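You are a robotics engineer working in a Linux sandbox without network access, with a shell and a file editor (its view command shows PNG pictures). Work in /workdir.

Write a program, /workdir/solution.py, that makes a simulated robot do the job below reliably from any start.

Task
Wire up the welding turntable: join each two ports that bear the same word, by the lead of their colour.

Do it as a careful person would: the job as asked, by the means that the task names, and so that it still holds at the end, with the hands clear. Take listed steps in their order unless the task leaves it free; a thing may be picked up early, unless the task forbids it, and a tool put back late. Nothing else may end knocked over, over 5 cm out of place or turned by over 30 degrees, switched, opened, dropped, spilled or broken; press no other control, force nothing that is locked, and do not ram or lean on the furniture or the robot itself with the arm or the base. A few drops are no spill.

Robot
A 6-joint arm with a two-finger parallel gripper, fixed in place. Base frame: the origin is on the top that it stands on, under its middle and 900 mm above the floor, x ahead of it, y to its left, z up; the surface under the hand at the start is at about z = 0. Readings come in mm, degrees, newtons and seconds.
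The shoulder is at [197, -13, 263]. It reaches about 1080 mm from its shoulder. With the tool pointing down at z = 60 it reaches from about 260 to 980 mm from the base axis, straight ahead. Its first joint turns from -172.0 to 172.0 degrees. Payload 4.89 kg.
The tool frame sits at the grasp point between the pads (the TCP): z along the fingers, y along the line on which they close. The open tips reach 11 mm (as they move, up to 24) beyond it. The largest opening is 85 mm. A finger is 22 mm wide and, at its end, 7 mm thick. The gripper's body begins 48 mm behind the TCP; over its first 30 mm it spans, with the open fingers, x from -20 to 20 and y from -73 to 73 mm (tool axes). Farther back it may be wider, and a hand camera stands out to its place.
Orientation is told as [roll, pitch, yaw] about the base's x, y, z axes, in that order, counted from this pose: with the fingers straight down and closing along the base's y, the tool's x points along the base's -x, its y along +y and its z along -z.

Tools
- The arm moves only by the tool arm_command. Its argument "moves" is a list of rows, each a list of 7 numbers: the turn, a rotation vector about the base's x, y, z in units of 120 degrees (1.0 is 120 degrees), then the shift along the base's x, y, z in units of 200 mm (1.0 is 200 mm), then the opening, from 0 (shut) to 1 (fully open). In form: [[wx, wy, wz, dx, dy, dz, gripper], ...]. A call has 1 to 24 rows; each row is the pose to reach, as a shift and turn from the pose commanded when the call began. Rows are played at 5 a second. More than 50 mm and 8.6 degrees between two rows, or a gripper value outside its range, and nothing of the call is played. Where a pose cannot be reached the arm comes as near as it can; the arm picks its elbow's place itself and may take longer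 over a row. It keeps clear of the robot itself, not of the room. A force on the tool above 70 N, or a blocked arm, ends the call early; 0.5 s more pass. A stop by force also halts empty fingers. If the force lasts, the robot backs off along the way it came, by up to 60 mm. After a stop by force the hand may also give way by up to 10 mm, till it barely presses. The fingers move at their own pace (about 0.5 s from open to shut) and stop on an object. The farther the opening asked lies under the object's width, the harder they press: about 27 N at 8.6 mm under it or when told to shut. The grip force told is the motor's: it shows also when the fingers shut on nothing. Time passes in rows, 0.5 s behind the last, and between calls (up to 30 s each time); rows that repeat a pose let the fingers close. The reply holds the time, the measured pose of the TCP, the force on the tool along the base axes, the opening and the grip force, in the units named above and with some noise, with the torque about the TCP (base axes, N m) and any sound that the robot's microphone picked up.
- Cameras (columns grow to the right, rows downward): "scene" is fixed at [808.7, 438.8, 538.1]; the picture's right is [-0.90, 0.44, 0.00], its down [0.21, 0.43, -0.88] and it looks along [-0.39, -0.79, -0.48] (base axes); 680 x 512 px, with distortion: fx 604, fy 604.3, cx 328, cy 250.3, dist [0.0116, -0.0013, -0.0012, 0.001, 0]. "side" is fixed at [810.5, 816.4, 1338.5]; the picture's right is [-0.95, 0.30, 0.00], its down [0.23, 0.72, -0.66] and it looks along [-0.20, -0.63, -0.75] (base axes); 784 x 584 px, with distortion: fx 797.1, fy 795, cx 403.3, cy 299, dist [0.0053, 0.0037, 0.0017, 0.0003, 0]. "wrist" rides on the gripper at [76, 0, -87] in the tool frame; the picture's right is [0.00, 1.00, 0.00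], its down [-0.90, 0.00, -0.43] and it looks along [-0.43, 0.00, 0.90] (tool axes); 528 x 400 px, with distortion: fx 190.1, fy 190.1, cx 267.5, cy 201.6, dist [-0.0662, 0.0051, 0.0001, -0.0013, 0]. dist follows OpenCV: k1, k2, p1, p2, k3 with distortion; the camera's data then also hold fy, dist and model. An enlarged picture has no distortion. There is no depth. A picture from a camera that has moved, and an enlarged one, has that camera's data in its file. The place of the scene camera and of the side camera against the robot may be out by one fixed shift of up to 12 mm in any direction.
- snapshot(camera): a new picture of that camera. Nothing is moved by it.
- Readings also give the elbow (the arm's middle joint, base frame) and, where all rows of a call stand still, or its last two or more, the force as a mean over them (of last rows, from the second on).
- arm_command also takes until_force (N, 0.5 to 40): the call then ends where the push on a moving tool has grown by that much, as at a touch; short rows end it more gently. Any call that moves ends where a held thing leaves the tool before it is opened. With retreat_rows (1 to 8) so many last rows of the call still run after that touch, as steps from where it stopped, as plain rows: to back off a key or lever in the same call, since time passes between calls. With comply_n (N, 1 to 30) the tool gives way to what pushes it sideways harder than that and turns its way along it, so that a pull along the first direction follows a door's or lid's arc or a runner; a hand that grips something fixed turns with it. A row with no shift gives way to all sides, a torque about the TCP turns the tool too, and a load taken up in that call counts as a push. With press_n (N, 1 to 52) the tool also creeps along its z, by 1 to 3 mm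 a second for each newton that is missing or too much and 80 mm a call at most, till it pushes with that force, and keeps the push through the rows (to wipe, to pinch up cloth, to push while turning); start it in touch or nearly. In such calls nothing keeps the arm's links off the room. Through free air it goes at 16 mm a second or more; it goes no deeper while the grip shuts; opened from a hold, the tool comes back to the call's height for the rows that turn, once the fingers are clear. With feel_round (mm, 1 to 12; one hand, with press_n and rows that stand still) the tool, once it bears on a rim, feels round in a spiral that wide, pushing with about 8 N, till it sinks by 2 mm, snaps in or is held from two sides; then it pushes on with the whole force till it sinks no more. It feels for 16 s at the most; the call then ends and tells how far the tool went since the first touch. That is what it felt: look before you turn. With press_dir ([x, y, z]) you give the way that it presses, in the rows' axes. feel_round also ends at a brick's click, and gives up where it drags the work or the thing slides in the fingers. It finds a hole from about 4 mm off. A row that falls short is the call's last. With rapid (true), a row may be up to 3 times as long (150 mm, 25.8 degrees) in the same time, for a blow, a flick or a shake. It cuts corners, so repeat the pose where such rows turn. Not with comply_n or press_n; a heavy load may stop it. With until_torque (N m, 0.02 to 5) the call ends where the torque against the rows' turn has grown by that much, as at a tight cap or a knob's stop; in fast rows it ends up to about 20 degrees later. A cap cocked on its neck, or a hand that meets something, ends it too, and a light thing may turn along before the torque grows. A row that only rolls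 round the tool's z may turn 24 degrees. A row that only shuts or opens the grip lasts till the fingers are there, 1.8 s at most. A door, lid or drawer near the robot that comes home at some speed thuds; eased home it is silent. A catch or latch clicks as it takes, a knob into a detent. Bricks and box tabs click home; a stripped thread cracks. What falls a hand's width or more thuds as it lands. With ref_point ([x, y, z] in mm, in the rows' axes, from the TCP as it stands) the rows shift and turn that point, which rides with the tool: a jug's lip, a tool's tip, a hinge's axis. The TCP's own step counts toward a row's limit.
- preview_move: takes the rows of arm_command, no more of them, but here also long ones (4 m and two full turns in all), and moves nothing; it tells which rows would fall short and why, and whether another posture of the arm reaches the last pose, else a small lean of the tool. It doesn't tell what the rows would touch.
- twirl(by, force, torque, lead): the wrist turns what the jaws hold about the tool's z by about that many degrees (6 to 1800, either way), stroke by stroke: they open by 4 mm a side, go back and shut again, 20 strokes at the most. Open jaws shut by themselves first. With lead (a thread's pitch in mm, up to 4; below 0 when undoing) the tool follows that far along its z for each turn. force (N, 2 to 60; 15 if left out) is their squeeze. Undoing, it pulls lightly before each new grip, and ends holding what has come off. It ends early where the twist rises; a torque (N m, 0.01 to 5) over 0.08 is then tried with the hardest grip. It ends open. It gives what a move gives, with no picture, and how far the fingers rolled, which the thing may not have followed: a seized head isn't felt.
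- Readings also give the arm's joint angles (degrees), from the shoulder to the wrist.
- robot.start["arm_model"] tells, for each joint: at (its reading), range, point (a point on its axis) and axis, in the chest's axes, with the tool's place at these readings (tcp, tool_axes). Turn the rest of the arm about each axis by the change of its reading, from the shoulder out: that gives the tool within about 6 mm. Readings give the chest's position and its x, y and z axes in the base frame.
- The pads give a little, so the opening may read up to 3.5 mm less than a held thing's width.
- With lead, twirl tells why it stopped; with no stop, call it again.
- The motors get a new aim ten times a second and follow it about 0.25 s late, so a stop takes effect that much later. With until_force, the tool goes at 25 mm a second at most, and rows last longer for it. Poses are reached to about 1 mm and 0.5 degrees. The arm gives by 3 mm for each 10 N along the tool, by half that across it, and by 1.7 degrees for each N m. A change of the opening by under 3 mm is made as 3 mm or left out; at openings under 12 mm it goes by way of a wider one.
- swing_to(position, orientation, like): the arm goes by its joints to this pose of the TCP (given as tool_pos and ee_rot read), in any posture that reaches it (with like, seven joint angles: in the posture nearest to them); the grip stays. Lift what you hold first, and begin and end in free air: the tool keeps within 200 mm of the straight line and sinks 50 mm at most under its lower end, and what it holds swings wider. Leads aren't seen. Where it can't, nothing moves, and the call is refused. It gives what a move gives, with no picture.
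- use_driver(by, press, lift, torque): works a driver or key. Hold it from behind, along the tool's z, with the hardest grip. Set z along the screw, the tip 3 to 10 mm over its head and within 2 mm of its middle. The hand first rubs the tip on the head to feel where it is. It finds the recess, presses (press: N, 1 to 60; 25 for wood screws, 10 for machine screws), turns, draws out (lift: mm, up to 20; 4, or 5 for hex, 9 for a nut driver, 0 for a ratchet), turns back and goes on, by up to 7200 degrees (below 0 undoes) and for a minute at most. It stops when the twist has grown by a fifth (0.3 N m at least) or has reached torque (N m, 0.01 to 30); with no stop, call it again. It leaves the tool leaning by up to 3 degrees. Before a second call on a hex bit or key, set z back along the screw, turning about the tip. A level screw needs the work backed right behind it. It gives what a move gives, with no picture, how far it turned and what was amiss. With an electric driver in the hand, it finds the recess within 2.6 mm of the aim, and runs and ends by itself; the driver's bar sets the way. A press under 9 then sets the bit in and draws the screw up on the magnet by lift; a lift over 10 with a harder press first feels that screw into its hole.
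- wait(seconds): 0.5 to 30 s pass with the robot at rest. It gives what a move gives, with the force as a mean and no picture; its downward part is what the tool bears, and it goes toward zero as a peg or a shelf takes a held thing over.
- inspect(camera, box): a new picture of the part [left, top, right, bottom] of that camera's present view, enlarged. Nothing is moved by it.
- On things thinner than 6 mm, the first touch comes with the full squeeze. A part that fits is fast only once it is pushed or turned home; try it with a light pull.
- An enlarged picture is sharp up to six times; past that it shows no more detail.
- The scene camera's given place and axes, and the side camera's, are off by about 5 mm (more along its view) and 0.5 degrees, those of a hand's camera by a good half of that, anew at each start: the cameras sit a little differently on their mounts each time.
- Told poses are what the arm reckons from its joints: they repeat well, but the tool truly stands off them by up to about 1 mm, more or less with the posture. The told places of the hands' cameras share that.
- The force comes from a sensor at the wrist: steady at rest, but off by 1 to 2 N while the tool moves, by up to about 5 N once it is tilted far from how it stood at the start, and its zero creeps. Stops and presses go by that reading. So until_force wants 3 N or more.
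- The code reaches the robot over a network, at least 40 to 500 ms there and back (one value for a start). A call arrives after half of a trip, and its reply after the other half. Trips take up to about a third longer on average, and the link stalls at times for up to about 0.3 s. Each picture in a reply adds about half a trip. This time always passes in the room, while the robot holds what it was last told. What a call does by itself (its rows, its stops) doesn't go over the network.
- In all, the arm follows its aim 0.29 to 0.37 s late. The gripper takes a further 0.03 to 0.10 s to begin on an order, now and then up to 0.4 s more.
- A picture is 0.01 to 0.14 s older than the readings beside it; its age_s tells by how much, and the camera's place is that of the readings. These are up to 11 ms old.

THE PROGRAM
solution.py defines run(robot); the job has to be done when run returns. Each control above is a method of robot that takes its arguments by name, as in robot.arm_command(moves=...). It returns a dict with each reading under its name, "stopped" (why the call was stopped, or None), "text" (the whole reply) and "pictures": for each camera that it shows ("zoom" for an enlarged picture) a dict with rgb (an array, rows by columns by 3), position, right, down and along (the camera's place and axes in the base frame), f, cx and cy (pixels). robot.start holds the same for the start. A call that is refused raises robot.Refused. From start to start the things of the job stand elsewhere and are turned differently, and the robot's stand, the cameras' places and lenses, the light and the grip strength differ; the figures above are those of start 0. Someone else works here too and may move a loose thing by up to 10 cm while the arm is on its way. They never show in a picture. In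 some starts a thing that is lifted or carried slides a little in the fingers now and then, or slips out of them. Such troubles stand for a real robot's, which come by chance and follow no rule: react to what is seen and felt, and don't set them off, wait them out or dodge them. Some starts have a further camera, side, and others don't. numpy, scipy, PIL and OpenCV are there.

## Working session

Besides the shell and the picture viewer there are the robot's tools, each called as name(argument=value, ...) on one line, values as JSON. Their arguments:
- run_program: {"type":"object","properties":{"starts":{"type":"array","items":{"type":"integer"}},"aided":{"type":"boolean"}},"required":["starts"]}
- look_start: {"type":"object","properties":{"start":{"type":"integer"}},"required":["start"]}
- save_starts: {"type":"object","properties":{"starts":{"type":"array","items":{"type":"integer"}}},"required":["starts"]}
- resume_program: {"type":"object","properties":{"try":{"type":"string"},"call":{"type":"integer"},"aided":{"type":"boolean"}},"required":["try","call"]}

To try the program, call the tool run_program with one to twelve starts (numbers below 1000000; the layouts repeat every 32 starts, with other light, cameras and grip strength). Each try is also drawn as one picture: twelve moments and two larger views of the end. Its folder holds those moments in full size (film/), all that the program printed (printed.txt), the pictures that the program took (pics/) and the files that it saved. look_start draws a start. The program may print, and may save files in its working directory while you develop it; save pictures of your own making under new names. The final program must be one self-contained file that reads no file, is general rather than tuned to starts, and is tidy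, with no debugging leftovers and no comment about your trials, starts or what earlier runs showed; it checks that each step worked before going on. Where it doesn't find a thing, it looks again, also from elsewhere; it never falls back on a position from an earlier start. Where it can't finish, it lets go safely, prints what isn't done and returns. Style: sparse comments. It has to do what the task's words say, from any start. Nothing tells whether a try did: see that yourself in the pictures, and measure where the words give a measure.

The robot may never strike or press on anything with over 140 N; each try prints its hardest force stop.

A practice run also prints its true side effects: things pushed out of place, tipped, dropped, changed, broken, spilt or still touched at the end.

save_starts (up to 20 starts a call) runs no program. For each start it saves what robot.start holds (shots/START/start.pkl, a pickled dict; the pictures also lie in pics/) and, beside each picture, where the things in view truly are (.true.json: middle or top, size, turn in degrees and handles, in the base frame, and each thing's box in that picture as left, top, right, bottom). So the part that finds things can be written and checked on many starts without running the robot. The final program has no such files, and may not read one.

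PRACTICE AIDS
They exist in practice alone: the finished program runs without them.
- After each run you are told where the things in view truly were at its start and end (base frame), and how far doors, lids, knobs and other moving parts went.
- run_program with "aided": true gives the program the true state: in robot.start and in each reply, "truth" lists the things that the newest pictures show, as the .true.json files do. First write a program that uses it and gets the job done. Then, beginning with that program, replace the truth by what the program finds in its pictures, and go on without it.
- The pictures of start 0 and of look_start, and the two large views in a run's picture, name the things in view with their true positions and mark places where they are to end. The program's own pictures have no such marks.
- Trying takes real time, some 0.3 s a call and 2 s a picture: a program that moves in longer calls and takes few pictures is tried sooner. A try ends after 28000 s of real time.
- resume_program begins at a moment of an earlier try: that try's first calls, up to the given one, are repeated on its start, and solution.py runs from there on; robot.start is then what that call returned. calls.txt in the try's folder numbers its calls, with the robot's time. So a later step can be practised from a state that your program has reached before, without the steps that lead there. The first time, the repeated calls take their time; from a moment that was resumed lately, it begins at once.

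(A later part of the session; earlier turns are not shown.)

run_program(starts=[1038,1041,1043,1044,1045,1048,1049,1050,1053,1054,1055,1123])

```text
start 1038: the program ran to its end; ended at 833 s after 349 calls; force stops 0; side effects: none; picture: runs/034_start1038/film.png
truly, at the start (base frame, mm): red lead middle [480.0, 311.0, 3.0]; red plug middle [658.0, 310.0, 7.0], turned -90.0 degrees; red plug middle [301.0, 311.0, 7.0], turned -90.0 degrees; yellow lead middle [445.0, 180.0, 3.0]; yellow plug middle [633.0, 163.0, 7.0], turned -95.0 degrees; yellow plug middle [257.0, 198.0, 7.0], turned -95.0 degrees; blue lead middle [493.0, 358.0, 3.0]; blue plug middle [682.0, 358.0, 7.0], turned -90.0 degrees; blue plug middle [304.0, 357.0, 7.0], turned -90.0 degrees; green lead middle [590.0, 241.0, 3.0]; green plug middle [779.0, 236.0, 7.0], turned -91.0 degrees; green plug middle [402.0, 245.0, 7.0], turned -91.0 degrees
truly, at the end (base frame, mm): red lead middle [661.0, 235.0, 31.0]; red plug middle [746.0, 144.0, 40.0], turned -179.0 degrees; red plug middle [586.0, 144.0, 40.0], turned 0.0 degrees; yellow lead middle [603.0, 238.0, 30.0]; yellow plug middle [659.0, 134.0, 40.0], turned 180.0 degrees; yellow plug middle [538.0, 134.0, 40.0], turned -179.0 degrees; blue lead middle [396.0, 240.0, 27.0]; blue plug middle [442.0, 134.0, 40.0], turned 180.0 degrees; blue plug middle [360.0, 134.0, 40.0], turned 1.0 degrees; green lead middle [380.0, 225.0, 27.0]; green plug middle [490.0, 134.0, 40.0], turned -180.0 degrees; green plug middle [280.0, 134.0, 40.0], turned 1.0 degrees; vice jaw middle [80.0, 390.0, 70.0], slid to 0.0 (shut 0.0, open 80.0); vice screw bar middle [80.0, 465.0, 46.0], turned to -0.0 degrees (shut 0.0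, open 200.0); right workbench drawer middle [321.0, 205.0, -122.0], slid to 0.0 (shut 0.0, open 415.0)
truly, parts that move: right workbench drawer slides from 0 (shut) to 415 (open) mm: 0 at the start, 0 to 0 on the way, 0 at the end; vice jaw slides from 0 (shut) to 80 (open) mm: 0 at the start, 0 to 0 on the way, 0 at the end; vice screw bar turns from 0 (shut) to 200 (open) degrees: -0 at the start, -0 to -0 on the way, -0 at the end; left workbench drawer slides from 0 (shut) to 415 (open) mm: 0 at the start, 0 to 0 on the way, 0 at the end
setbacks {'y0': 1, 'y1': 1, 'g0': 1} presses 0 gaps -0.05174081150767573 0.278085231119149

start 1041: the program ran to its end; ended at 699 s after 309 calls; force stops 0; side effects: none; picture: runs/034_start1041/film.png
truly, at the start (base frame, mm): red lead middle [567.0, -124.0, 3.0]; red plug middle [693.0, -251.0, 7.0], turned -135.0 degrees; red plug middle [442.0, 4.0, 7.0], turned -135.0 degrees; yellow lead middle [437.0, -138.0, 3.0]; yellow plug middle [580.0, -262.0, 7.0], turned -131.0 degrees; yellow plug middle [294.0, -15.0, 7.0], turned -131.0 degrees; blue lead middle [602.0, -91.0, 3.0]; blue plug middle [735.0, -224.0, 7.0], turned -135.0 degrees; blue plug middle [468.0, 43.0, 7.0], turned -135.0 degrees; green lead middle [597.0, -245.0, 3.0]; green plug middle [734.0, -376.0, 7.0], turned -134.0 degrees; green plug middle [461.0, -114.0, 7.0], turned -134.0 degrees; vice screw bar middle [385.0, 272.0, 46.0], turned to -0.0 degrees (shut 0.0, open 200.0); vice jaw middle [332.0, 219.0, 70.0], slid to 0.0 (shut 0.0, open 80.0)
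truly, at the end (base frame, mm): red lead middle [633.0, -301.0, 29.0]; red plug middle [629.0, -426.0, 40.0], turned 136.0 degrees; red plug middle [516.0, -313.0, 40.0], turned -45.0 degrees; yellow lead middle [587.0, -251.0, 25.0]; yellow plug middle [560.0, -371.0, 40.0], turned 136.0 degrees; yellow plug middle [475.0, -286.0, 40.0], turned -31.0 degrees; blue lead middle [449.0, -110.0, 27.0]; blue plug middle [407.0, -218.0, 40.0], turned 135.0 degrees; blue plug middle [349.0, -160.0, 40.0], turned -44.0 degrees; green lead middle [428.0, -110.0, 28.0]; green plug middle [441.0, -252.0, 40.0], turned 135.0 degrees; green plug middle [292.0, -104.0, 40.0], turned -45.0 degrees; vice jaw middle [332.0, 219.0, 70.0], slid to 0.0 (shut 0.0, open 80.0); vice screw bar middle [385.0, 272.0, 46.0], turned to -0.0 degrees (shut 0.0, open 200.0); right workbench drawer middle [371.0, -83.0, -122.0], slid to 0.0 (shut 0.0, open 415.0)
truly, parts that move: vice screw bar turns from 0 (shut) to 200 (open) degrees: -0 at the start, -0 to -0 on the way, -0 at the end; vice jaw slides from 0 (shut) to 80 (open) mm: 0 at the start, 0 to 0 on the way, 0 at the end; right workbench drawer slides from 0 (shut) to 415 (open) mm: 0 at the start, 0 to 0 on the way, 0 at the end; left workbench drawer slides from 0 (shut) to 415 (open) mm: 0 at the start, 0 to 0 on the way, 0 at the end
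setbacks {'g0': 1} presses 0 gaps -0.19036531354264785 0.08388772977931896

start 1043: the program ran to its end; ended at 755 s after 323 calls; force stops 0; side effects: none; picture: runs/034_start1043/film.png
truly, at the start (base frame, mm): red lead middle [648.0, 220.0, 4.0]; red plug middle [823.0, 257.0, 7.0], turned -81.0 degrees; red plug middle [477.0, 168.0, 12.0], turned -62.0 degrees; yellow lead middle [545.0, 170.0, 3.0]; yellow plug middle [734.0, 179.0, 7.0], turned -89.0 degrees; yellow plug middle [356.0, 160.0, 7.0], turned -88.0 degrees; blue lead middle [466.0, 333.0, 3.0]; blue plug middle [655.0, 340.0, 7.0], turned -88.0 degrees; blue plug middle [277.0, 327.0, 7.0], turned -88.0 degrees; green lead middle [439.0, 242.0, 3.0]; green plug middle [628.0, 247.0, 7.0], turned -88.0 degrees; green plug middle [250.0, 236.0, 7.0], turned -88.0 degrees; fresh filter middle [900.0, 283.0, 43.0], turned 180.0 degrees
truly, at the end (base frame, mm): red lead middle [659.0, 234.0, 26.0]; red plug middle [746.0, 144.0, 40.0], turned -179.0 degrees; red plug middle [586.0, 144.0, 40.0], turned 0.0 degrees; yellow lead middle [591.0, 237.0, 23.0]; yellow plug middle [659.0, 134.0, 40.0], turned -179.0 degrees; yellow plug middle [538.0, 134.0, 40.0], turned 0.0 degrees; blue lead middle [396.0, 240.0, 28.0]; blue plug middle [442.0, 134.0, 40.0], turned 179.0 degrees; blue plug middle [360.0, 134.0, 40.0], turned 0.0 degrees; green lead middle [381.0, 225.0, 28.0]; green plug middle [490.0, 134.0, 40.0], turned -180.0 degrees; green plug middle [280.0, 134.0, 40.0], turned 0.0 degrees; vice jaw middle [80.0, 390.0, 70.0], slid to 0.0 (shut 0.0, open 80.0); vice screw bar middle [80.0, 465.0, 46.0], turned to -0.0 degrees (shut 0.0, open 200.0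); right workbench drawer middle [321.0, 205.0, -122.0], slid to 0.0 (shut 0.0, open 415.0)
truly, parts that move: right workbench drawer slides from 0 (shut) to 415 (open) mm: 0 at the start, 0 to 0 on the way, 0 at the end; left workbench drawer slides from 0 (shut) to 415 (open) mm: 0 at the start, 0 to 0 on the way, 0 at the end; vice jaw slides from 0 (shut) to 80 (open) mm: 0 at the start, 0 to 0 on the way, 0 at the end; vice screw bar turns from 0 (shut) to 200 (open) degrees: -0 at the start, -0 to -0 on the way, -0 at the end
setbacks {'y1': 1, 'g0': 1} presses 0 gaps -0.103239908596025 0.24283139957987776

start 1044: the program ran to its end; ended at 854 s after 333 calls; force stops 0; side effects: none; picture: runs/034_start1044/film.png
truly, at the start (base frame, mm): red lead middle [584.0, -156.0, 3.0]; red plug middle [708.0, -286.0, 7.0], turned -136.0 degrees; red plug middle [460.0, -27.0, 7.0], turned -136.0 degrees; yellow lead middle [541.0, -295.0, 3.0]; yellow plug middle [684.0, -419.0, 7.0], turned -131.0 degrees; yellow plug middle [399.0, -171.0, 7.0], turned -131.0 degrees; blue lead middle [635.0, -131.0, 3.0]; blue plug middle [765.0, -267.0, 7.0], turned -136.0 degrees; blue plug middle [504.0, 6.0, 7.0], turned -136.0 degrees; green lead middle [460.0, -145.0, 3.0]; green plug middle [600.0, -272.0, 7.0], turned -132.0 degrees; green plug middle [320.0, -18.0, 7.0], turned -132.0 degrees; hammer middle [198.0, -368.0, 16.0], turned -45.0 degrees
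truly, at the end (base frame, mm): red lead middle [632.0, -301.0, 28.0]; red plug middle [630.0, -425.0, 40.0], turned 136.0 degrees; red plug middle [516.0, -312.0, 40.0], turned -44.0 degrees; yellow lead middle [587.0, -250.0, 25.0]; yellow plug middle [561.0, -371.0, 40.0], turned 136.0 degrees; yellow plug middle [475.0, -286.0, 40.0], turned -45.0 degrees; blue lead middle [450.0, -110.0, 28.0]; blue plug middle [407.0, -218.0, 40.0], turned 134.0 degrees; blue plug middle [349.0, -160.0, 40.0], turned -44.0 degrees; green lead middle [428.0, -109.0, 28.0]; green plug middle [441.0, -252.0, 40.0], turned 135.0 degrees; green plug middle [293.0, -103.0, 40.0], turned -44.0 degrees; vice jaw middle [333.0, 220.0, 70.0], slid to 0.0 (shut 0.0, open 80.0); vice screw bar middle [385.0, 272.0, 46.0], turned to -0.0 degrees (shut 0.0, open 200.0); right workbench drawer middle [372.0, -82.0, -122.0], slid to 0.0 (shut 0.0, open 415.0)
truly, parts that move: right workbench drawer slides from 0 (shut) to 415 (open) mm: 0 at the start, 0 to 0 on the way, 0 at the end; left workbench drawer slides from 0 (shut) to 415 (open) mm: 0 at the start, 0 to 0 on the way, 0 at the end; vice jaw slides from 0 (shut) to 80 (open) mm: 0 at the start, 0 to 0 on the way, 0 at the end; vice screw bar turns from 0 (shut) to 200 (open) degrees: -0 at the start, -0 to -0 on the way, -0 at the end
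setbacks {'y1': 1, 'g0': 1} presses 0 gaps -0.13107695530610097 0.060489049125582506

start 1045: the program ran to its end; ended at 693 s after 309 calls; force stops 0; side effects: none; picture: runs/034_start1045/film.png
truly, at the start (base frame, mm): red lead middle [425.0, 303.0, 3.0]; red plug middle [604.0, 303.0, 7.0], turned -90.0 degrees; red plug middle [247.0, 303.0, 7.0], turned -90.0 degrees; yellow lead middle [500.0, 203.0, 3.0]; yellow plug middle [688.0, 195.0, 7.0], turned -93.0 degrees; yellow plug middle [311.0, 212.0, 7.0], turned -93.0 degrees; blue lead middle [530.0, 360.0, 3.0]; blue plug middle [719.0, 367.0, 7.0], turned -88.0 degrees; blue plug middle [341.0, 352.0, 7.0], turned -88.0 degrees; green lead middle [365.0, 246.0, 3.0]; green plug middle [554.0, 261.0, 7.0], turned -85.0 degrees; green plug middle [177.0, 231.0, 7.0], turned -85.0 degrees; hammer middle [350.0, -120.0, 16.0], turned 0.0 degrees
truly, at the end (base frame, mm): red lead middle [610.0, 234.0, 28.0]; red plug middle [696.0, 144.0, 40.0], turned -180.0 degrees; red plug middle [536.0, 144.0, 40.0], turned 0.0 degrees; yellow lead middle [543.0, 238.0, 25.0]; yellow plug middle [609.0, 134.0, 40.0], turned -19.0 degrees; yellow plug middle [488.0, 134.0, 40.0], turned 0.0 degrees; blue lead middle [346.0, 240.0, 28.0]; blue plug middle [392.0, 134.0, 40.0], turned -180.0 degrees; blue plug middle [310.0, 134.0, 40.0], turned 0.0 degrees; green lead middle [331.0, 225.0, 28.0]; green plug middle [440.0, 134.0, 40.0], turned -180.0 degrees; green plug middle [230.0, 134.0, 40.0], turned 0.0 degrees; vice jaw middle [30.0, 390.0, 70.0], slid to 0.0 (shut 0.0, open 80.0); vice screw bar middle [30.0, 465.0, 46.0], turned to -0.0 degrees (shut 0.0, open 200.0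); right workbench drawer middle [271.0, 205.0, -122.0], slid to 0.0 (shut 0.0, open 415.0)
truly, parts that move: right workbench drawer slides from 0 (shut) to 415 (open) mm: 0 at the start, 0 to 0 on the way, 0 at the end; left workbench drawer slides from 0 (shut) to 415 (open) mm: 0 at the start, 0 to 0 on the way, 0 at the end; vice jaw slides from 0 (shut) to 80 (open) mm: 0 at the start, 0 to 0 on the way, 0 at the end; vice screw bar turns from 0 (shut) to 200 (open) degrees: -0 at the start, -0 to -0 on the way, -0 at the end
setbacks {'g0': 1} presses 0 gaps -0.07651417814327233 0.1682845324404783

start 1048: the program ran to its end; ended at 767 s after 326 calls; force stops 0; side effects: none; picture: runs/034_start1048/film.png
truly, at the start (base frame, mm): red lead middle [551.0, -126.0, 3.0]; red plug middle [677.0, -253.0, 7.0], turned -135.0 degrees; red plug middle [424.0, 0.0, 7.0], turned -135.0 degrees; yellow lead middle [489.0, -229.0, 3.0]; yellow plug middle [630.0, -355.0, 7.0], turned -132.0 degrees; yellow plug middle [349.0, -102.0, 7.0], turned -132.0 degrees; blue lead middle [620.0, -109.0, 3.0]; blue plug middle [754.0, -242.0, 7.0], turned -135.0 degrees; blue plug middle [485.0, 24.0, 7.0], turned -135.0 degrees; green lead middle [542.0, -313.0, 3.0]; green plug middle [669.0, -454.0, 7.0], turned -138.0 degrees; green plug middle [416.0, -173.0, 7.0], turned -138.0 degrees; hammer middle [198.0, -368.0, 16.0], turned -45.0 degrees; ear defenders middle [587.0, -756.0, 41.0], turned -135.0 degrees
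truly, at the end (base frame, mm): red lead middle [633.0, -301.0, 28.0]; red plug middle [630.0, -425.0, 40.0], turned 135.0 degrees; red plug middle [516.0, -312.0, 40.0], turned -45.0 degrees; yellow lead middle [587.0, -250.0, 25.0]; yellow plug middle [561.0, -371.0, 40.0], turned 136.0 degrees; yellow plug middle [475.0, -285.0, 40.0], turned -45.0 degrees; blue lead middle [450.0, -110.0, 28.0]; blue plug middle [407.0, -218.0, 40.0], turned 135.0 degrees; blue plug middle [349.0, -160.0, 40.0], turned -45.0 degrees; green lead middle [428.0, -110.0, 27.0]; green plug middle [441.0, -252.0, 40.0], turned 135.0 degrees; green plug middle [293.0, -103.0, 40.0], turned -45.0 degrees; vice jaw middle [333.0, 220.0, 70.0], slid to 0.0 (shut 0.0, open 80.0); vice screw bar middle [385.0, 272.0, 46.0], turned to -0.0 degrees (shut 0.0, open 200.0); right workbench drawer middle [372.0, -82.0, -122.0], slid to 0.0 (shut 0.0, open 415.0)
truly, parts that move: right workbench drawer slides from 0 (shut) to 415 (open) mm: 0 at the start, 0 to 0 on the way, 0 at the end; left workbench drawer slides from 0 (shut) to 415 (open) mm: 0 at the start, 0 to 0 on the way, 0 at the end; vice jaw slides from 0 (shut) to 80 (open) mm: 0 at the start, 0 to 0 on the way, 0 at the end; vice screw bar turns from 0 (shut) to 200 (open) degrees: -0 at the start, -0 to -0 on the way, -0 at the end
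setbacks {'g0': 1, 'g1': 1} presses 0 gaps -0.09873348886970135 0.14466115353173736

start 1049: the program ran to its end; ended at 766 s after 328 calls; force stops 0; side effects: none; picture: runs/034_start1049/film.png
truly, at the start (base frame, mm): red lead middle [537.0, 301.0, 3.0]; red plug middle [716.0, 304.0, 7.0], turned -89.0 degrees; red plug middle [359.0, 298.0, 7.0], turned -89.0 degrees; yellow lead middle [608.0, 184.0, 3.0]; yellow plug middle [797.0, 178.0, 7.0], turned -95.0 degrees; yellow plug middle [420.0, 174.0, 7.0], turned -84.0 degrees; blue lead middle [426.0, 321.0, 3.0]; blue plug middle [614.0, 342.0, 7.0], turned -84.0 degrees; blue plug middle [238.0, 300.0, 7.0], turned -84.0 degrees; green lead middle [459.0, 220.0, 3.0]; green plug middle [647.0, 233.0, 7.0], turned -91.0 degrees; green plug middle [273.0, 189.0, 7.0], turned -80.0 degrees; hammer middle [400.0, -120.0, 16.0], turned 0.0 degrees
truly, at the end (base frame, mm): red lead middle [660.0, 235.0, 28.0]; red plug middle [746.0, 144.0, 40.0], turned -178.0 degrees; red plug middle [586.0, 144.0, 40.0], turned 1.0 degrees; yellow lead middle [593.0, 238.0, 26.0]; yellow plug middle [659.0, 134.0, 40.0], turned -5.0 degrees; yellow plug middle [538.0, 134.0, 40.0], turned 0.0 degrees; blue lead middle [396.0, 240.0, 28.0]; blue plug middle [442.0, 134.0, 40.0], turned 179.0 degrees; blue plug middle [360.0, 134.0, 40.0], turned 0.0 degrees; green lead middle [380.0, 225.0, 28.0]; green plug middle [490.0, 134.0, 40.0], turned -180.0 degrees; green plug middle [280.0, 134.0, 40.0], turned 0.0 degrees; vice jaw middle [80.0, 390.0, 70.0], slid to 0.0 (shut 0.0, open 80.0); vice screw bar middle [80.0, 465.0, 46.0], turned to -0.0 degrees (shut 0.0, open 200.0);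 right workbench drawer middle [321.0, 205.0, -122.0], slid to 0.0 (shut 0.0, open 415.0)
truly, parts that move: right workbench drawer slides from 0 (shut) to 415 (open) mm: 0 at the start, 0 to 0 on the way, 0 at the end; vice jaw slides from 0 (shut) to 80 (open) mm: 0 at the start, 0 to 0 on the way, 0 at the end; vice screw bar turns from 0 (shut) to 200 (open) degrees: -0 at the start, -0 to -0 on the way, -0 at the end; left workbench drawer slides from 0 (shut) to 415 (open) mm: 0 at the start, 0 to 0 on the way, 0 at the end
setbacks {'r1': 1, 'g0': 1} presses 0 gaps -0.12270372436713123 0.2001042919084693

start 1050: the program ran to its end; ended at 768 s after 332 calls; force stops 0; side effects: none; picture: runs/034_start1050/film.png
truly, at the start (base frame, mm): red lead middle [534.0, -62.0, 3.0]; red plug middle [658.0, -191.0, 7.0], turned -136.0 degrees; red plug middle [410.0, 68.0, 7.0], turned -137.0 degrees; yellow lead middle [475.0, -241.0, 3.0]; yellow plug middle [616.0, -367.0, 7.0], turned -132.0 degrees; yellow plug middle [334.0, -115.0, 7.0], turned -132.0 degrees; blue lead middle [634.0, -124.0, 3.0]; blue plug middle [762.0, -262.0, 7.0], turned -134.0 degrees; blue plug middle [533.0, 35.0, 7.0], turned -154.0 degrees; green lead middle [556.0, -196.0, 3.0]; green plug middle [688.0, -331.0, 7.0], turned -135.0 degrees; green plug middle [423.0, -62.0, 7.0], turned -135.0 degrees; vice jaw middle [333.0, 220.0, 70.0], slid to 0.0 (shut 0.0, open 80.0); vice screw bar middle [385.0, 272.0, 46.0], turned to -0.0 degrees (shut 0.0, open 200.0)
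truly, at the end (base frame, mm): red lead middle [633.0, -301.0, 28.0]; red plug middle [630.0, -425.0, 40.0], turned 136.0 degrees; red plug middle [516.0, -312.0, 40.0], turned -44.0 degrees; yellow lead middle [587.0, -250.0, 25.0]; yellow plug middle [561.0, -371.0, 40.0], turned 135.0 degrees; yellow plug middle [475.0, -286.0, 40.0], turned -45.0 degrees; blue lead middle [449.0, -109.0, 28.0]; blue plug middle [407.0, -218.0, 40.0], turned 135.0 degrees; blue plug middle [349.0, -160.0, 40.0], turned -44.0 degrees; green lead middle [428.0, -110.0, 28.0]; green plug middle [441.0, -252.0, 40.0], turned 135.0 degrees; green plug middle [293.0, -103.0, 40.0], turned -45.0 degrees; vice jaw middle [333.0, 220.0, 70.0], slid to 0.0 (shut 0.0, open 80.0); vice screw bar middle [385.0, 272.0, 46.0], turned to -0.0 degrees (shut 0.0, open 200.0); right workbench drawer middle [372.0, -82.0, -122.0], slid to 0.0 (shut 0.0, open 415.0)
truly, parts that move: vice jaw slides from 0 (shut) to 80 (open) mm: 0 at the start, 0 to 0 on the way, 0 at the end; vice screw bar turns from 0 (shut) to 200 (open) degrees: -0 at the start, -0 to -0 on the way, -0 at the end; right workbench drawer slides from 0 (shut) to 415 (open) mm: 0 at the start, 0 to 0 on the way, 0 at the end; left workbench drawer slides from 0 (shut) to 415 (open) mm: 0 at the start, 0 to 0 on the way, 0 at the end
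setbacks {'y0': 1, 'g0': 1} presses 0 gaps -0.20541075912556173 0.09712298305004265

start 1053: the program ran to its end; ended at 546 s after 200 calls; force stops 0; side effects: spin yellow lead is still touched; picture: runs/034_start1053/film.png
truly, at the start (base frame, mm): red lead middle [544.0, 298.0, 3.0]; red plug middle [723.0, 299.0, 7.0], turned -90.0 degrees; red plug middle [365.0, 296.0, 7.0], turned -90.0 degrees; yellow lead middle [389.0, 170.0, 3.0]; yellow plug middle [578.0, 168.0, 7.0], turned -91.0 degrees; yellow plug middle [200.0, 173.0, 7.0], turned -91.0 degrees; blue lead middle [478.0, 351.0, 3.0]; blue plug middle [667.0, 349.0, 7.0], turned -90.0 degrees; blue plug middle [289.0, 352.0, 7.0], turned -90.0 degrees; green lead middle [449.0, 262.0, 3.0]; green plug middle [637.0, 274.0, 7.0], turned -86.0 degrees; green plug middle [260.0, 250.0, 7.0], turned -86.0 degrees; hammer middle [400.0, -120.0, 16.0], turned 0.0 degrees
truly, at the end (base frame, mm): red lead middle [544.0, 298.0, 3.0]; red plug middle [723.0, 299.0, 7.0], turned -90.0 degrees; red plug middle [365.0, 296.0, 7.0], turned -90.0 degrees; yellow lead middle [568.0, 230.0, 61.0]; yellow plug middle [659.0, 134.0, 40.0], turned -179.0 degrees; yellow plug middle [538.0, 139.0, 41.0], turned -2.0 degrees; blue lead middle [478.0, 351.0, 3.0]; blue plug middle [667.0, 349.0, 7.0], turned -90.0 degrees; blue plug middle [289.0, 352.0, 7.0], turned -90.0 degrees; green lead middle [350.0, 271.0, 16.0]; green plug middle [516.0, 282.0, 8.0], turned -113.0 degrees; green plug middle [280.0, 134.0, 40.0], turned 0.0 degrees; right workbench drawer middle [321.0, 205.0, -122.0], slid to 0.0 (shut 0.0, open 415.0); fresh filter middle [900.0, 283.0, 43.0], turned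 180.0 degrees; hammer middle [400.0, -120.0, 16.0], turned 0.0 degrees
truly, parts that move: right workbench drawer slides from 0 (shut) to 415 (open) mm: 0 at the start, 0 to 0 on the way, 0 at the end; left workbench drawer slides from 0 (shut) to 415 (open) mm: 0 at the start, 0 to 0 on the way, 0 at the end; vice jaw slides from 0 (shut) to 80 (open) mm: 0 at the start, 0 to 0 on the way, 0 at the end; vice screw bar turns from 0 (shut) to 200 (open) degrees: -0 at the start, -0 to -0 on the way, -0 at the end
Stopped: the hand is caught in a lead
Not done: the left red port has no plug home in it.
Not done: the right red port has no plug home in it.
Not done: the left green port has no plug home in it.
Not done: the left blue port has no plug home in it.
Not done: the right blue port has no plug home in it.
setbacks {'y0': 1, 'g0': 2} presses 0 gaps -0.75 0.25

start 1054: the program ran to its end; ended at 696 s after 314 calls; force stops 0; side effects: none; picture: runs/034_start1054/film.png
truly, at the start (base frame, mm): red lead middle [347.0, 271.0, 5.0]; red plug middle [520.0, 317.0, 7.0], turned -77.0 degrees; red plug middle [172.0, 232.0, 7.0], turned -82.0 degrees; yellow lead middle [359.0, 167.0, 3.0]; yellow plug middle [548.0, 175.0, 7.0], turned -88.0 degrees; yellow plug middle [170.0, 159.0, 7.0], turned -88.0 degrees; blue lead middle [498.0, 335.0, 3.0]; blue plug middle [687.0, 319.0, 7.0], turned -94.0 degrees; blue plug middle [310.0, 348.0, 7.0], turned -94.0 degrees; green lead middle [441.0, 283.0, 3.0]; green plug middle [627.0, 275.0, 7.0], turned -86.0 degrees; green plug middle [254.0, 295.0, 7.0], turned -88.0 degrees; hammer middle [350.0, -120.0, 16.0], turned 0.0 degrees; ear defenders middle [900.0, -120.0, 41.0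], turned -90.0 degrees
truly, at the end (base frame, mm): red lead middle [607.0, 233.0, 29.0]; red plug middle [696.0, 144.0, 40.0], turned -180.0 degrees; red plug middle [536.0, 144.0, 40.0], turned 0.0 degrees; yellow lead middle [541.0, 238.0, 25.0]; yellow plug middle [609.0, 134.0, 40.0], turned -180.0 degrees; yellow plug middle [488.0, 134.0, 40.0], turned 0.0 degrees; blue lead middle [345.0, 240.0, 28.0]; blue plug middle [392.0, 134.0, 40.0], turned 180.0 degrees; blue plug middle [310.0, 134.0, 40.0], turned 1.0 degrees; green lead middle [331.0, 225.0, 28.0]; green plug middle [440.0, 134.0, 40.0], turned -180.0 degrees; green plug middle [230.0, 134.0, 40.0], turned 0.0 degrees; vice jaw middle [30.0, 390.0, 70.0], slid to 0.0 (shut 0.0, open 80.0); vice screw bar middle [30.0, 465.0, 46.0], turned to -0.0 degrees (shut 0.0, open 200.0); right workbench drawer middle [271.0, 205.0, -122.0], slid to 0.0 (shut 0.0, open 415.0)
truly, parts that move: right workbench drawer slides from 0 (shut) to 415 (open) mm: 0 at the start, 0 to 0 on the way, 0 at the end; vice jaw slides from 0 (shut) to 80 (open) mm: 0 at the start, 0 to 0 on the way, 0 at the end; vice screw bar turns from 0 (shut) to 200 (open) degrees: -0 at the start, -0 to -0 on the way, -0 at the end; left workbench drawer slides from 0 (shut) to 415 (open) mm: 0 at the start, 0 to 0 on the way, 0 at the end
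setbacks {'y0': 1} presses 0 gaps -0.1130115282288742 0.29095217774026705

start 1055: the program ran to its end; ended at 748 s after 309 calls; force stops 0; side effects: none; picture: runs/034_start1055/film.png
truly, at the start (base frame, mm): red lead middle [566.0, -122.0, 3.0]; red plug middle [694.0, -247.0, 7.0], turned -134.0 degrees; red plug middle [437.0, 2.0, 7.0], turned -134.0 degrees; yellow lead middle [517.0, -253.0, 3.0]; yellow plug middle [647.0, -390.0, 7.0], turned -136.0 degrees; yellow plug middle [387.0, -116.0, 7.0], turned -136.0 degrees; blue lead middle [614.0, -88.0, 3.0]; blue plug middle [745.0, -224.0, 7.0], turned -136.0 degrees; blue plug middle [482.0, 48.0, 7.0], turned -136.0 degrees; green lead middle [467.0, -113.0, 3.0]; green plug middle [583.0, -262.0, 7.0], turned -142.0 degrees; green plug middle [351.0, 36.0, 7.0], turned -142.0 degrees; fresh filter middle [837.0, -436.0, 43.0], turned 135.0 degrees
truly, at the end (base frame, mm): red lead middle [633.0, -301.0, 28.0]; red plug middle [630.0, -425.0, 40.0], turned 136.0 degrees; red plug middle [516.0, -312.0, 40.0], turned -45.0 degrees; yellow lead middle [587.0, -250.0, 25.0]; yellow plug middle [561.0, -371.0, 40.0], turned 136.0 degrees; yellow plug middle [475.0, -285.0, 40.0], turned -45.0 degrees; blue lead middle [450.0, -110.0, 28.0]; blue plug middle [407.0, -218.0, 40.0], turned 134.0 degrees; blue plug middle [349.0, -160.0, 40.0], turned -44.0 degrees; green lead middle [428.0, -110.0, 28.0]; green plug middle [441.0, -252.0, 40.0], turned 135.0 degrees; green plug middle [293.0, -103.0, 40.0], turned -45.0 degrees; vice jaw middle [333.0, 220.0, 70.0], slid to 0.0 (shut 0.0, open 80.0); vice screw bar middle [385.0, 272.0, 46.0], turned to -0.0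 degrees (shut 0.0, open 200.0); right workbench drawer middle [372.0, -82.0, -122.0], slid to 0.0 (shut 0.0, open 415.0)
truly, parts that move: right workbench drawer slides from 0 (shut) to 415 (open) mm: 0 at the start, 0 to 0 on the way, 0 at the end; left workbench drawer slides from 0 (shut) to 415 (open) mm: 0 at the start, 0 to 0 on the way, 0 at the end; vice jaw slides from 0 (shut) to 80 (open) mm: 0 at the start, 0 to 0 on the way, 0 at the end; vice screw bar turns from 0 (shut) to 200 (open) degrees: -0 at the start, -0 to -0 on the way, -0 at the end
setbacks {'g0': 1} presses 0 gaps -0.09582805770669622 0.22553594951142814

start 1123: the program ran to its end; ended at 1081 s after 430 calls; force stops 0; side effects: none; picture: runs/034_start1123/film.png
truly, at the start (base frame, mm): red lead middle [591.0, -163.0, 3.0]; red plug middle [719.0, -288.0, 7.0], turned -134.0 degrees; red plug middle [463.0, -38.0, 7.0], turned -134.0 degrees; yellow lead middle [415.0, -172.0, 3.0]; yellow plug middle [531.0, -318.0, 7.0], turned -136.0 degrees; yellow plug middle [296.0, -27.0, 7.0], turned -134.0 degrees; blue lead middle [614.0, -103.0, 3.0]; blue plug middle [738.0, -245.0, 7.0], turned -139.0 degrees; blue plug middle [489.0, 39.0, 7.0], turned -139.0 degrees; green lead middle [509.0, -253.0, 5.0]; green plug middle [661.0, -366.0, 7.0], turned -126.0 degrees; green plug middle [352.0, -150.0, 8.0], turned -127.0 degrees; hammer middle [198.0, -368.0, 16.0], turned -45.0 degrees; ear defenders middle [587.0, -756.0, 41.0], turned -135.0 degrees
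truly, at the end (base frame, mm): red lead middle [633.0, -301.0, 30.0]; red plug middle [630.0, -425.0, 40.0], turned 136.0 degrees; red plug middle [516.0, -312.0, 40.0], turned -45.0 degrees; yellow lead middle [586.0, -251.0, 30.0]; yellow plug middle [561.0, -371.0, 40.0], turned 134.0 degrees; yellow plug middle [475.0, -285.0, 40.0], turned 136.0 degrees; blue lead middle [450.0, -109.0, 32.0]; blue plug middle [407.0, -218.0, 40.0], turned 135.0 degrees; blue plug middle [349.0, -160.0, 40.0], turned -44.0 degrees; green lead middle [425.0, -110.0, 24.0]; green plug middle [441.0, -252.0, 40.0], turned 135.0 degrees; green plug middle [293.0, -103.0, 40.0], turned 135.0 degrees; vice jaw middle [333.0, 220.0, 70.0], slid to 0.0 (shut 0.0, open 80.0); vice screw bar middle [385.0, 272.0, 46.0], turned to -0.0 degrees (shut 0.0, open 200.0); right workbench drawer middle [372.0, -82.0, -122.0], slid to 0.0 (shut 0.0, open 415.0)
truly, parts that move: right workbench drawer slides from 0 (shut) to 415 (open) mm: 0 at the start, 0 to 0 on the way, 0 at the end; vice jaw slides from 0 (shut) to 80 (open) mm: 0 at the start, 0 to 0 on the way, 0 at the end; vice screw bar turns from 0 (shut) to 200 (open) degrees: -0 at the start, -0 to -0 on the way, -0 at the end; left workbench drawer slides from 0 (shut) to 415 (open) mm: 0 at the start, 0 to 0 on the way, 0 at the end
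setbacks {'y0': 2, 'y1': 4, 'g0': 1, 'g1': 1} presses 0 gaps -0.18761938535660377 0.21700081702572876
```

```bash
cd /workdir; ls; ls src; wc -l src/*.py; ./sb.sh 034 1053
```

```text
base.py
base2.py
build.py
exp
final_v1.py
mont.py
pics
runs
safe_v1.py
safe_v2_debug.py
sb.sh
shots
solution.py
src
src_v2
src_v3
src_v4
src_v5
src_v6
src_v7
start0
tr.sh
a_vision.py
b_survey.py
c_arm.py
d_bench.py
e_grasp.py
e_order.py
f_handling.py
g_job.py
z_debug.py
  378 src/a_vision.py
  226 src/b_survey.py
  158 src/c_arm.py
  100 src/d_bench.py
  146 src/e_grasp.py
   41 src/e_order.py
  356 src/f_handling.py
  184 src/g_job.py
   17 src/z_debug.py
 1606 total
# 1053 0:y0 @40,-71/-91 c6 put90,-101 | 1:y0 @93,-101/-88 | 2:y1 @97,148/113 | 3:g1 @122,259/94 | 4:tug g0 @160,-7 c7 stop(160,-7,25) blk | 5:tug g0 @159,-13 c8 stop(159,-13,25) blk | 6:tug g0 @160,-7 c7 stop(160,-7,25) blk | 7:tug g0 @160,-9 c8 stop(160,-9,25) blk | 8:g0 @148,-52/-106 c6 back stop(155,-28,34) put120,113 stop(124,98,44) stop(148,-24,220) HOOKED stop(163,-24,220) HOOKED stop(177,-19,220) HOOKED stop(172,-5,220) HOOKED stop(186,-2,55) stop(171,-6,220) HOOKED stop(180,-16,220) HOOKED stop(188,-3,55) stop(181,-10,220) stop(178,-11,250)
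   seats 
```

```bash
cd /workdir; cat src/c_arm.py
```

```text
# The arm

DOWN = np.diag([1.0, -1.0, -1.0])
TIP = 24.0
TRAVEL_HEIGHT = 175.0
CLEAR_HEIGHT = 220.0


class Unfinished(Exception):
    """The job cannot go on."""


def hand(azimuth, lean=0.0, roll=0.0):
    """Tool axes with the camera on the side of azimuth and the top leaning that way."""
    return turn("z", azimuth) @ turn("y", lean) @ turn("x", roll) @ DOWN


def azimuth_and_tilt(tool):
    quaternion = Rotation.from_matrix(tool[:3, :3] @ DOWN).as_quat()
    azimuth = 2 * np.degrees(np.arctan2(quaternion[2], quaternion[3]))
    tilt = Rotation.from_matrix(turn("z", -azimuth) @ tool[:3, :3] @ DOWN)
    return azimuth, tilt.as_rotvec(degrees=True)


def raised(tool, height):
    return shifted(tool, Z * max(0.0, height - tool[2, 3]))


class Arm:
    """Moves the tool through poses of the bench frame."""

    def __init__(self, robot):
        self.robot, self.reply, self.frame = robot, robot.start, np.eye(4)
        self.aim = self.tool
        self.opening = min(85.0, self.width)
        self.barred = []
        model = robot.start["arm_model"]
        points = np.array(model["point"], float) + robot.start["chest position"]
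        axes = np.array(model["axis"], float)
        wrist = points[6] + axes[6] * (axes[6] @ (points[5] - points[6]))
        self.shoulder = points[0]
        self.hand_length = norm(np.add(model["tcp"], robot.start["chest position"]) - wrist)
        self.side_step = (wrist - points[0]) @ axes[1]
        self.wrist_link = norm(wrist - points[5])

    @property
    def tool(self):
        axes = turn("xyz", self.reply["ee_rot"]) @ np.diag([-1.0, 1.0, -1.0])
        return inv(self.frame) @ pose(self.reply["tool_pos"], axes)

    @property
    def force(self):
        return self.frame[:3, :3].T @ np.array(self.reply["ft_force"], float)

    @property
    def torque(self):
        return self.frame[:3, :3].T @ np.array(self.reply["torque"], float)

    @property
    def width(self):
        return self.reply["gripper_width"]

    def set_frame(self, frame):
        self.aim = inv(frame) @ self.frame @ self.aim
        self.frame = frame

    def posture(self, tool):
        """The first and the last joint's angle, and how far the elbow has to span."""
        tool = self.frame @ tool
        wrist = tool[:3, 3] - self.hand_length * tool[:3, 2] - self.shoulder
        slew = np.arctan2(wrist[1], wrist[0]) - np.arcsin(min(1, self.side_step / norm(wrist[:2])))
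        across = np.array([-np.sin(slew), np.cos(slew), 0])
        link = unit(np.cross(tool[:3, 2], across))
        roll = np.arctan2(link @ tool[:3, 1], -link @ tool[:3, 0])
        span = norm(wrist - self.side_step * across - self.wrist_link * link)
        return np.degrees(slew), np.degrees(roll), span

    def reaches(self, tool):
        _, roll, span = self.posture(tool)
        return abs(roll) < 168 and 150 < span < 800

    def may_reach(self, tool):
        """Also rules out poses like those that the arm has fallen short of."""
        return self.reaches(tool) and not any(
            norm((tool - other)[:2, 3]) < 30 and norm((tool - other)[:3, 2]) < 0.2
            for other in self.barred)

    def swing(self, start, end):
        """The turn about the vertical that keeps the last joint within its range."""
        short = wrap(azimuth_and_tilt(end)[0] - azimuth_and_tilt(start)[0])
        slew, roll, _ = np.subtract(self.posture(end), self.posture(start))
        return short + 360 * round((slew - roll - short) / 360)

    def route(self, start, end, pace):
        (azimuth, tilt), (_, last_tilt) = azimuth_and_tilt(start), azimuth_and_tilt(end)
        swing, shift = self.swing(start, end), end[:3, 3] - start[:3, 3]
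        angle = abs(swing) + 1.6 * norm(last_tilt - tilt)
        count = int(np.ceil(max(1, norm(shift) / pace, angle / min(8, pace / 3 + 1))))
        return [pose(start[:3, 3] + share * shift, turn("z", azimuth + share * swing)
                     @ nudge([0, 0, 0, *(tilt + share * (last_tilt - tilt))])[:3, :3] @ DOWN)
                for share in np.arange(1, count + 1) / count]

    def row(self, target):
        axes = self.frame[:3, :3]
        spin = Rotation.from_matrix(target[:3, :3] @ self.aim[:3, :3].T).as_rotvec(degrees=True)
        return [*(axes @ spin / 120).tolist(),
                *(axes @ (target[:3, 3] - self.aim[:3, 3]) / 200).tolist(), self.opening / 85]

    def move(self, *targets, pace=45, rest=0, **options):
        """Returns whether the tool got through without a stop."""
        path = [self.aim]
        for target in targets:
            path += self.route(path[-1], target, pace)
        path = path[1:] + [path[-1]] * rest
        for first in range(0, len(path), 20):
            batch = path[first:first + 20]
            self.reply = self.robot.arm_command(moves=[self.row(p) for p in batch], **options)
            self.aim = batch[-1]
            trace_move(self, options)  # DEBUG
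            strayed = norm(self.tool[:3, 3] - self.aim[:3, 3]) > 5 + 0.4 * norm(self.force)
            if self.reply["stopped"] or "out of reach" in self.reply["text"] or strayed:
                self.aim = self.tool
                return False
        if rest and norm(self.force) < 2.5:
            self.aim = shifted(self.aim, 0.25 * (self.tool - self.aim)[:3, 3])
        return True

    def grip(self, opening):
        self.opening = float(opening)
        self.move(rest=3)

    def withdraw(self):
        """Goes up gently. A hand that has hooked a lead gives way, opens and tries again."""
        low, zero = raised(self.aim, 55), self.force
        for spin in (0, 0, 35, -70, 70, -35, None):
            self.move(raised(self.aim, CLEAR_HEIGHT), until_force=6)
            if "force" not in str(self.reply["stopped"]):
                return
            if spin is None:
                raise Unfinished("the hand is caught in a lead")
            trace("hooked", (self.force - zero).round(1))  # DEBUG
            low = shifted(low, 15 * unit((self.force - zero) * (1, 1, 0)))
            low = pose(low[:3, 3], turn("z", spin) @ low[:3, :3])
            self.opening = 50.0
            self.move(low, rest=3, until_force=12)

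    def travel(self, target):
        """Goes up, across (if need be by the middle of the bench) and gently down."""
        over = raised(target, TRAVEL_HEIGHT)
        if self.aim[2, 3] < TRAVEL_HEIGHT - 1:
            self.withdraw()
        if not self.move(over, rest=1):
            hub = (200, 0, TRAVEL_HEIGHT)
            self.move(pose(hub, self.aim[:3, :3]), pose(hub, over[:3, :3]))
            if not self.move(over, rest=1):
                self.barred.append(target)
                return False
        return target[2, 3] >= TRAVEL_HEIGHT or self.move(target, rest=1, until_force=10)
```

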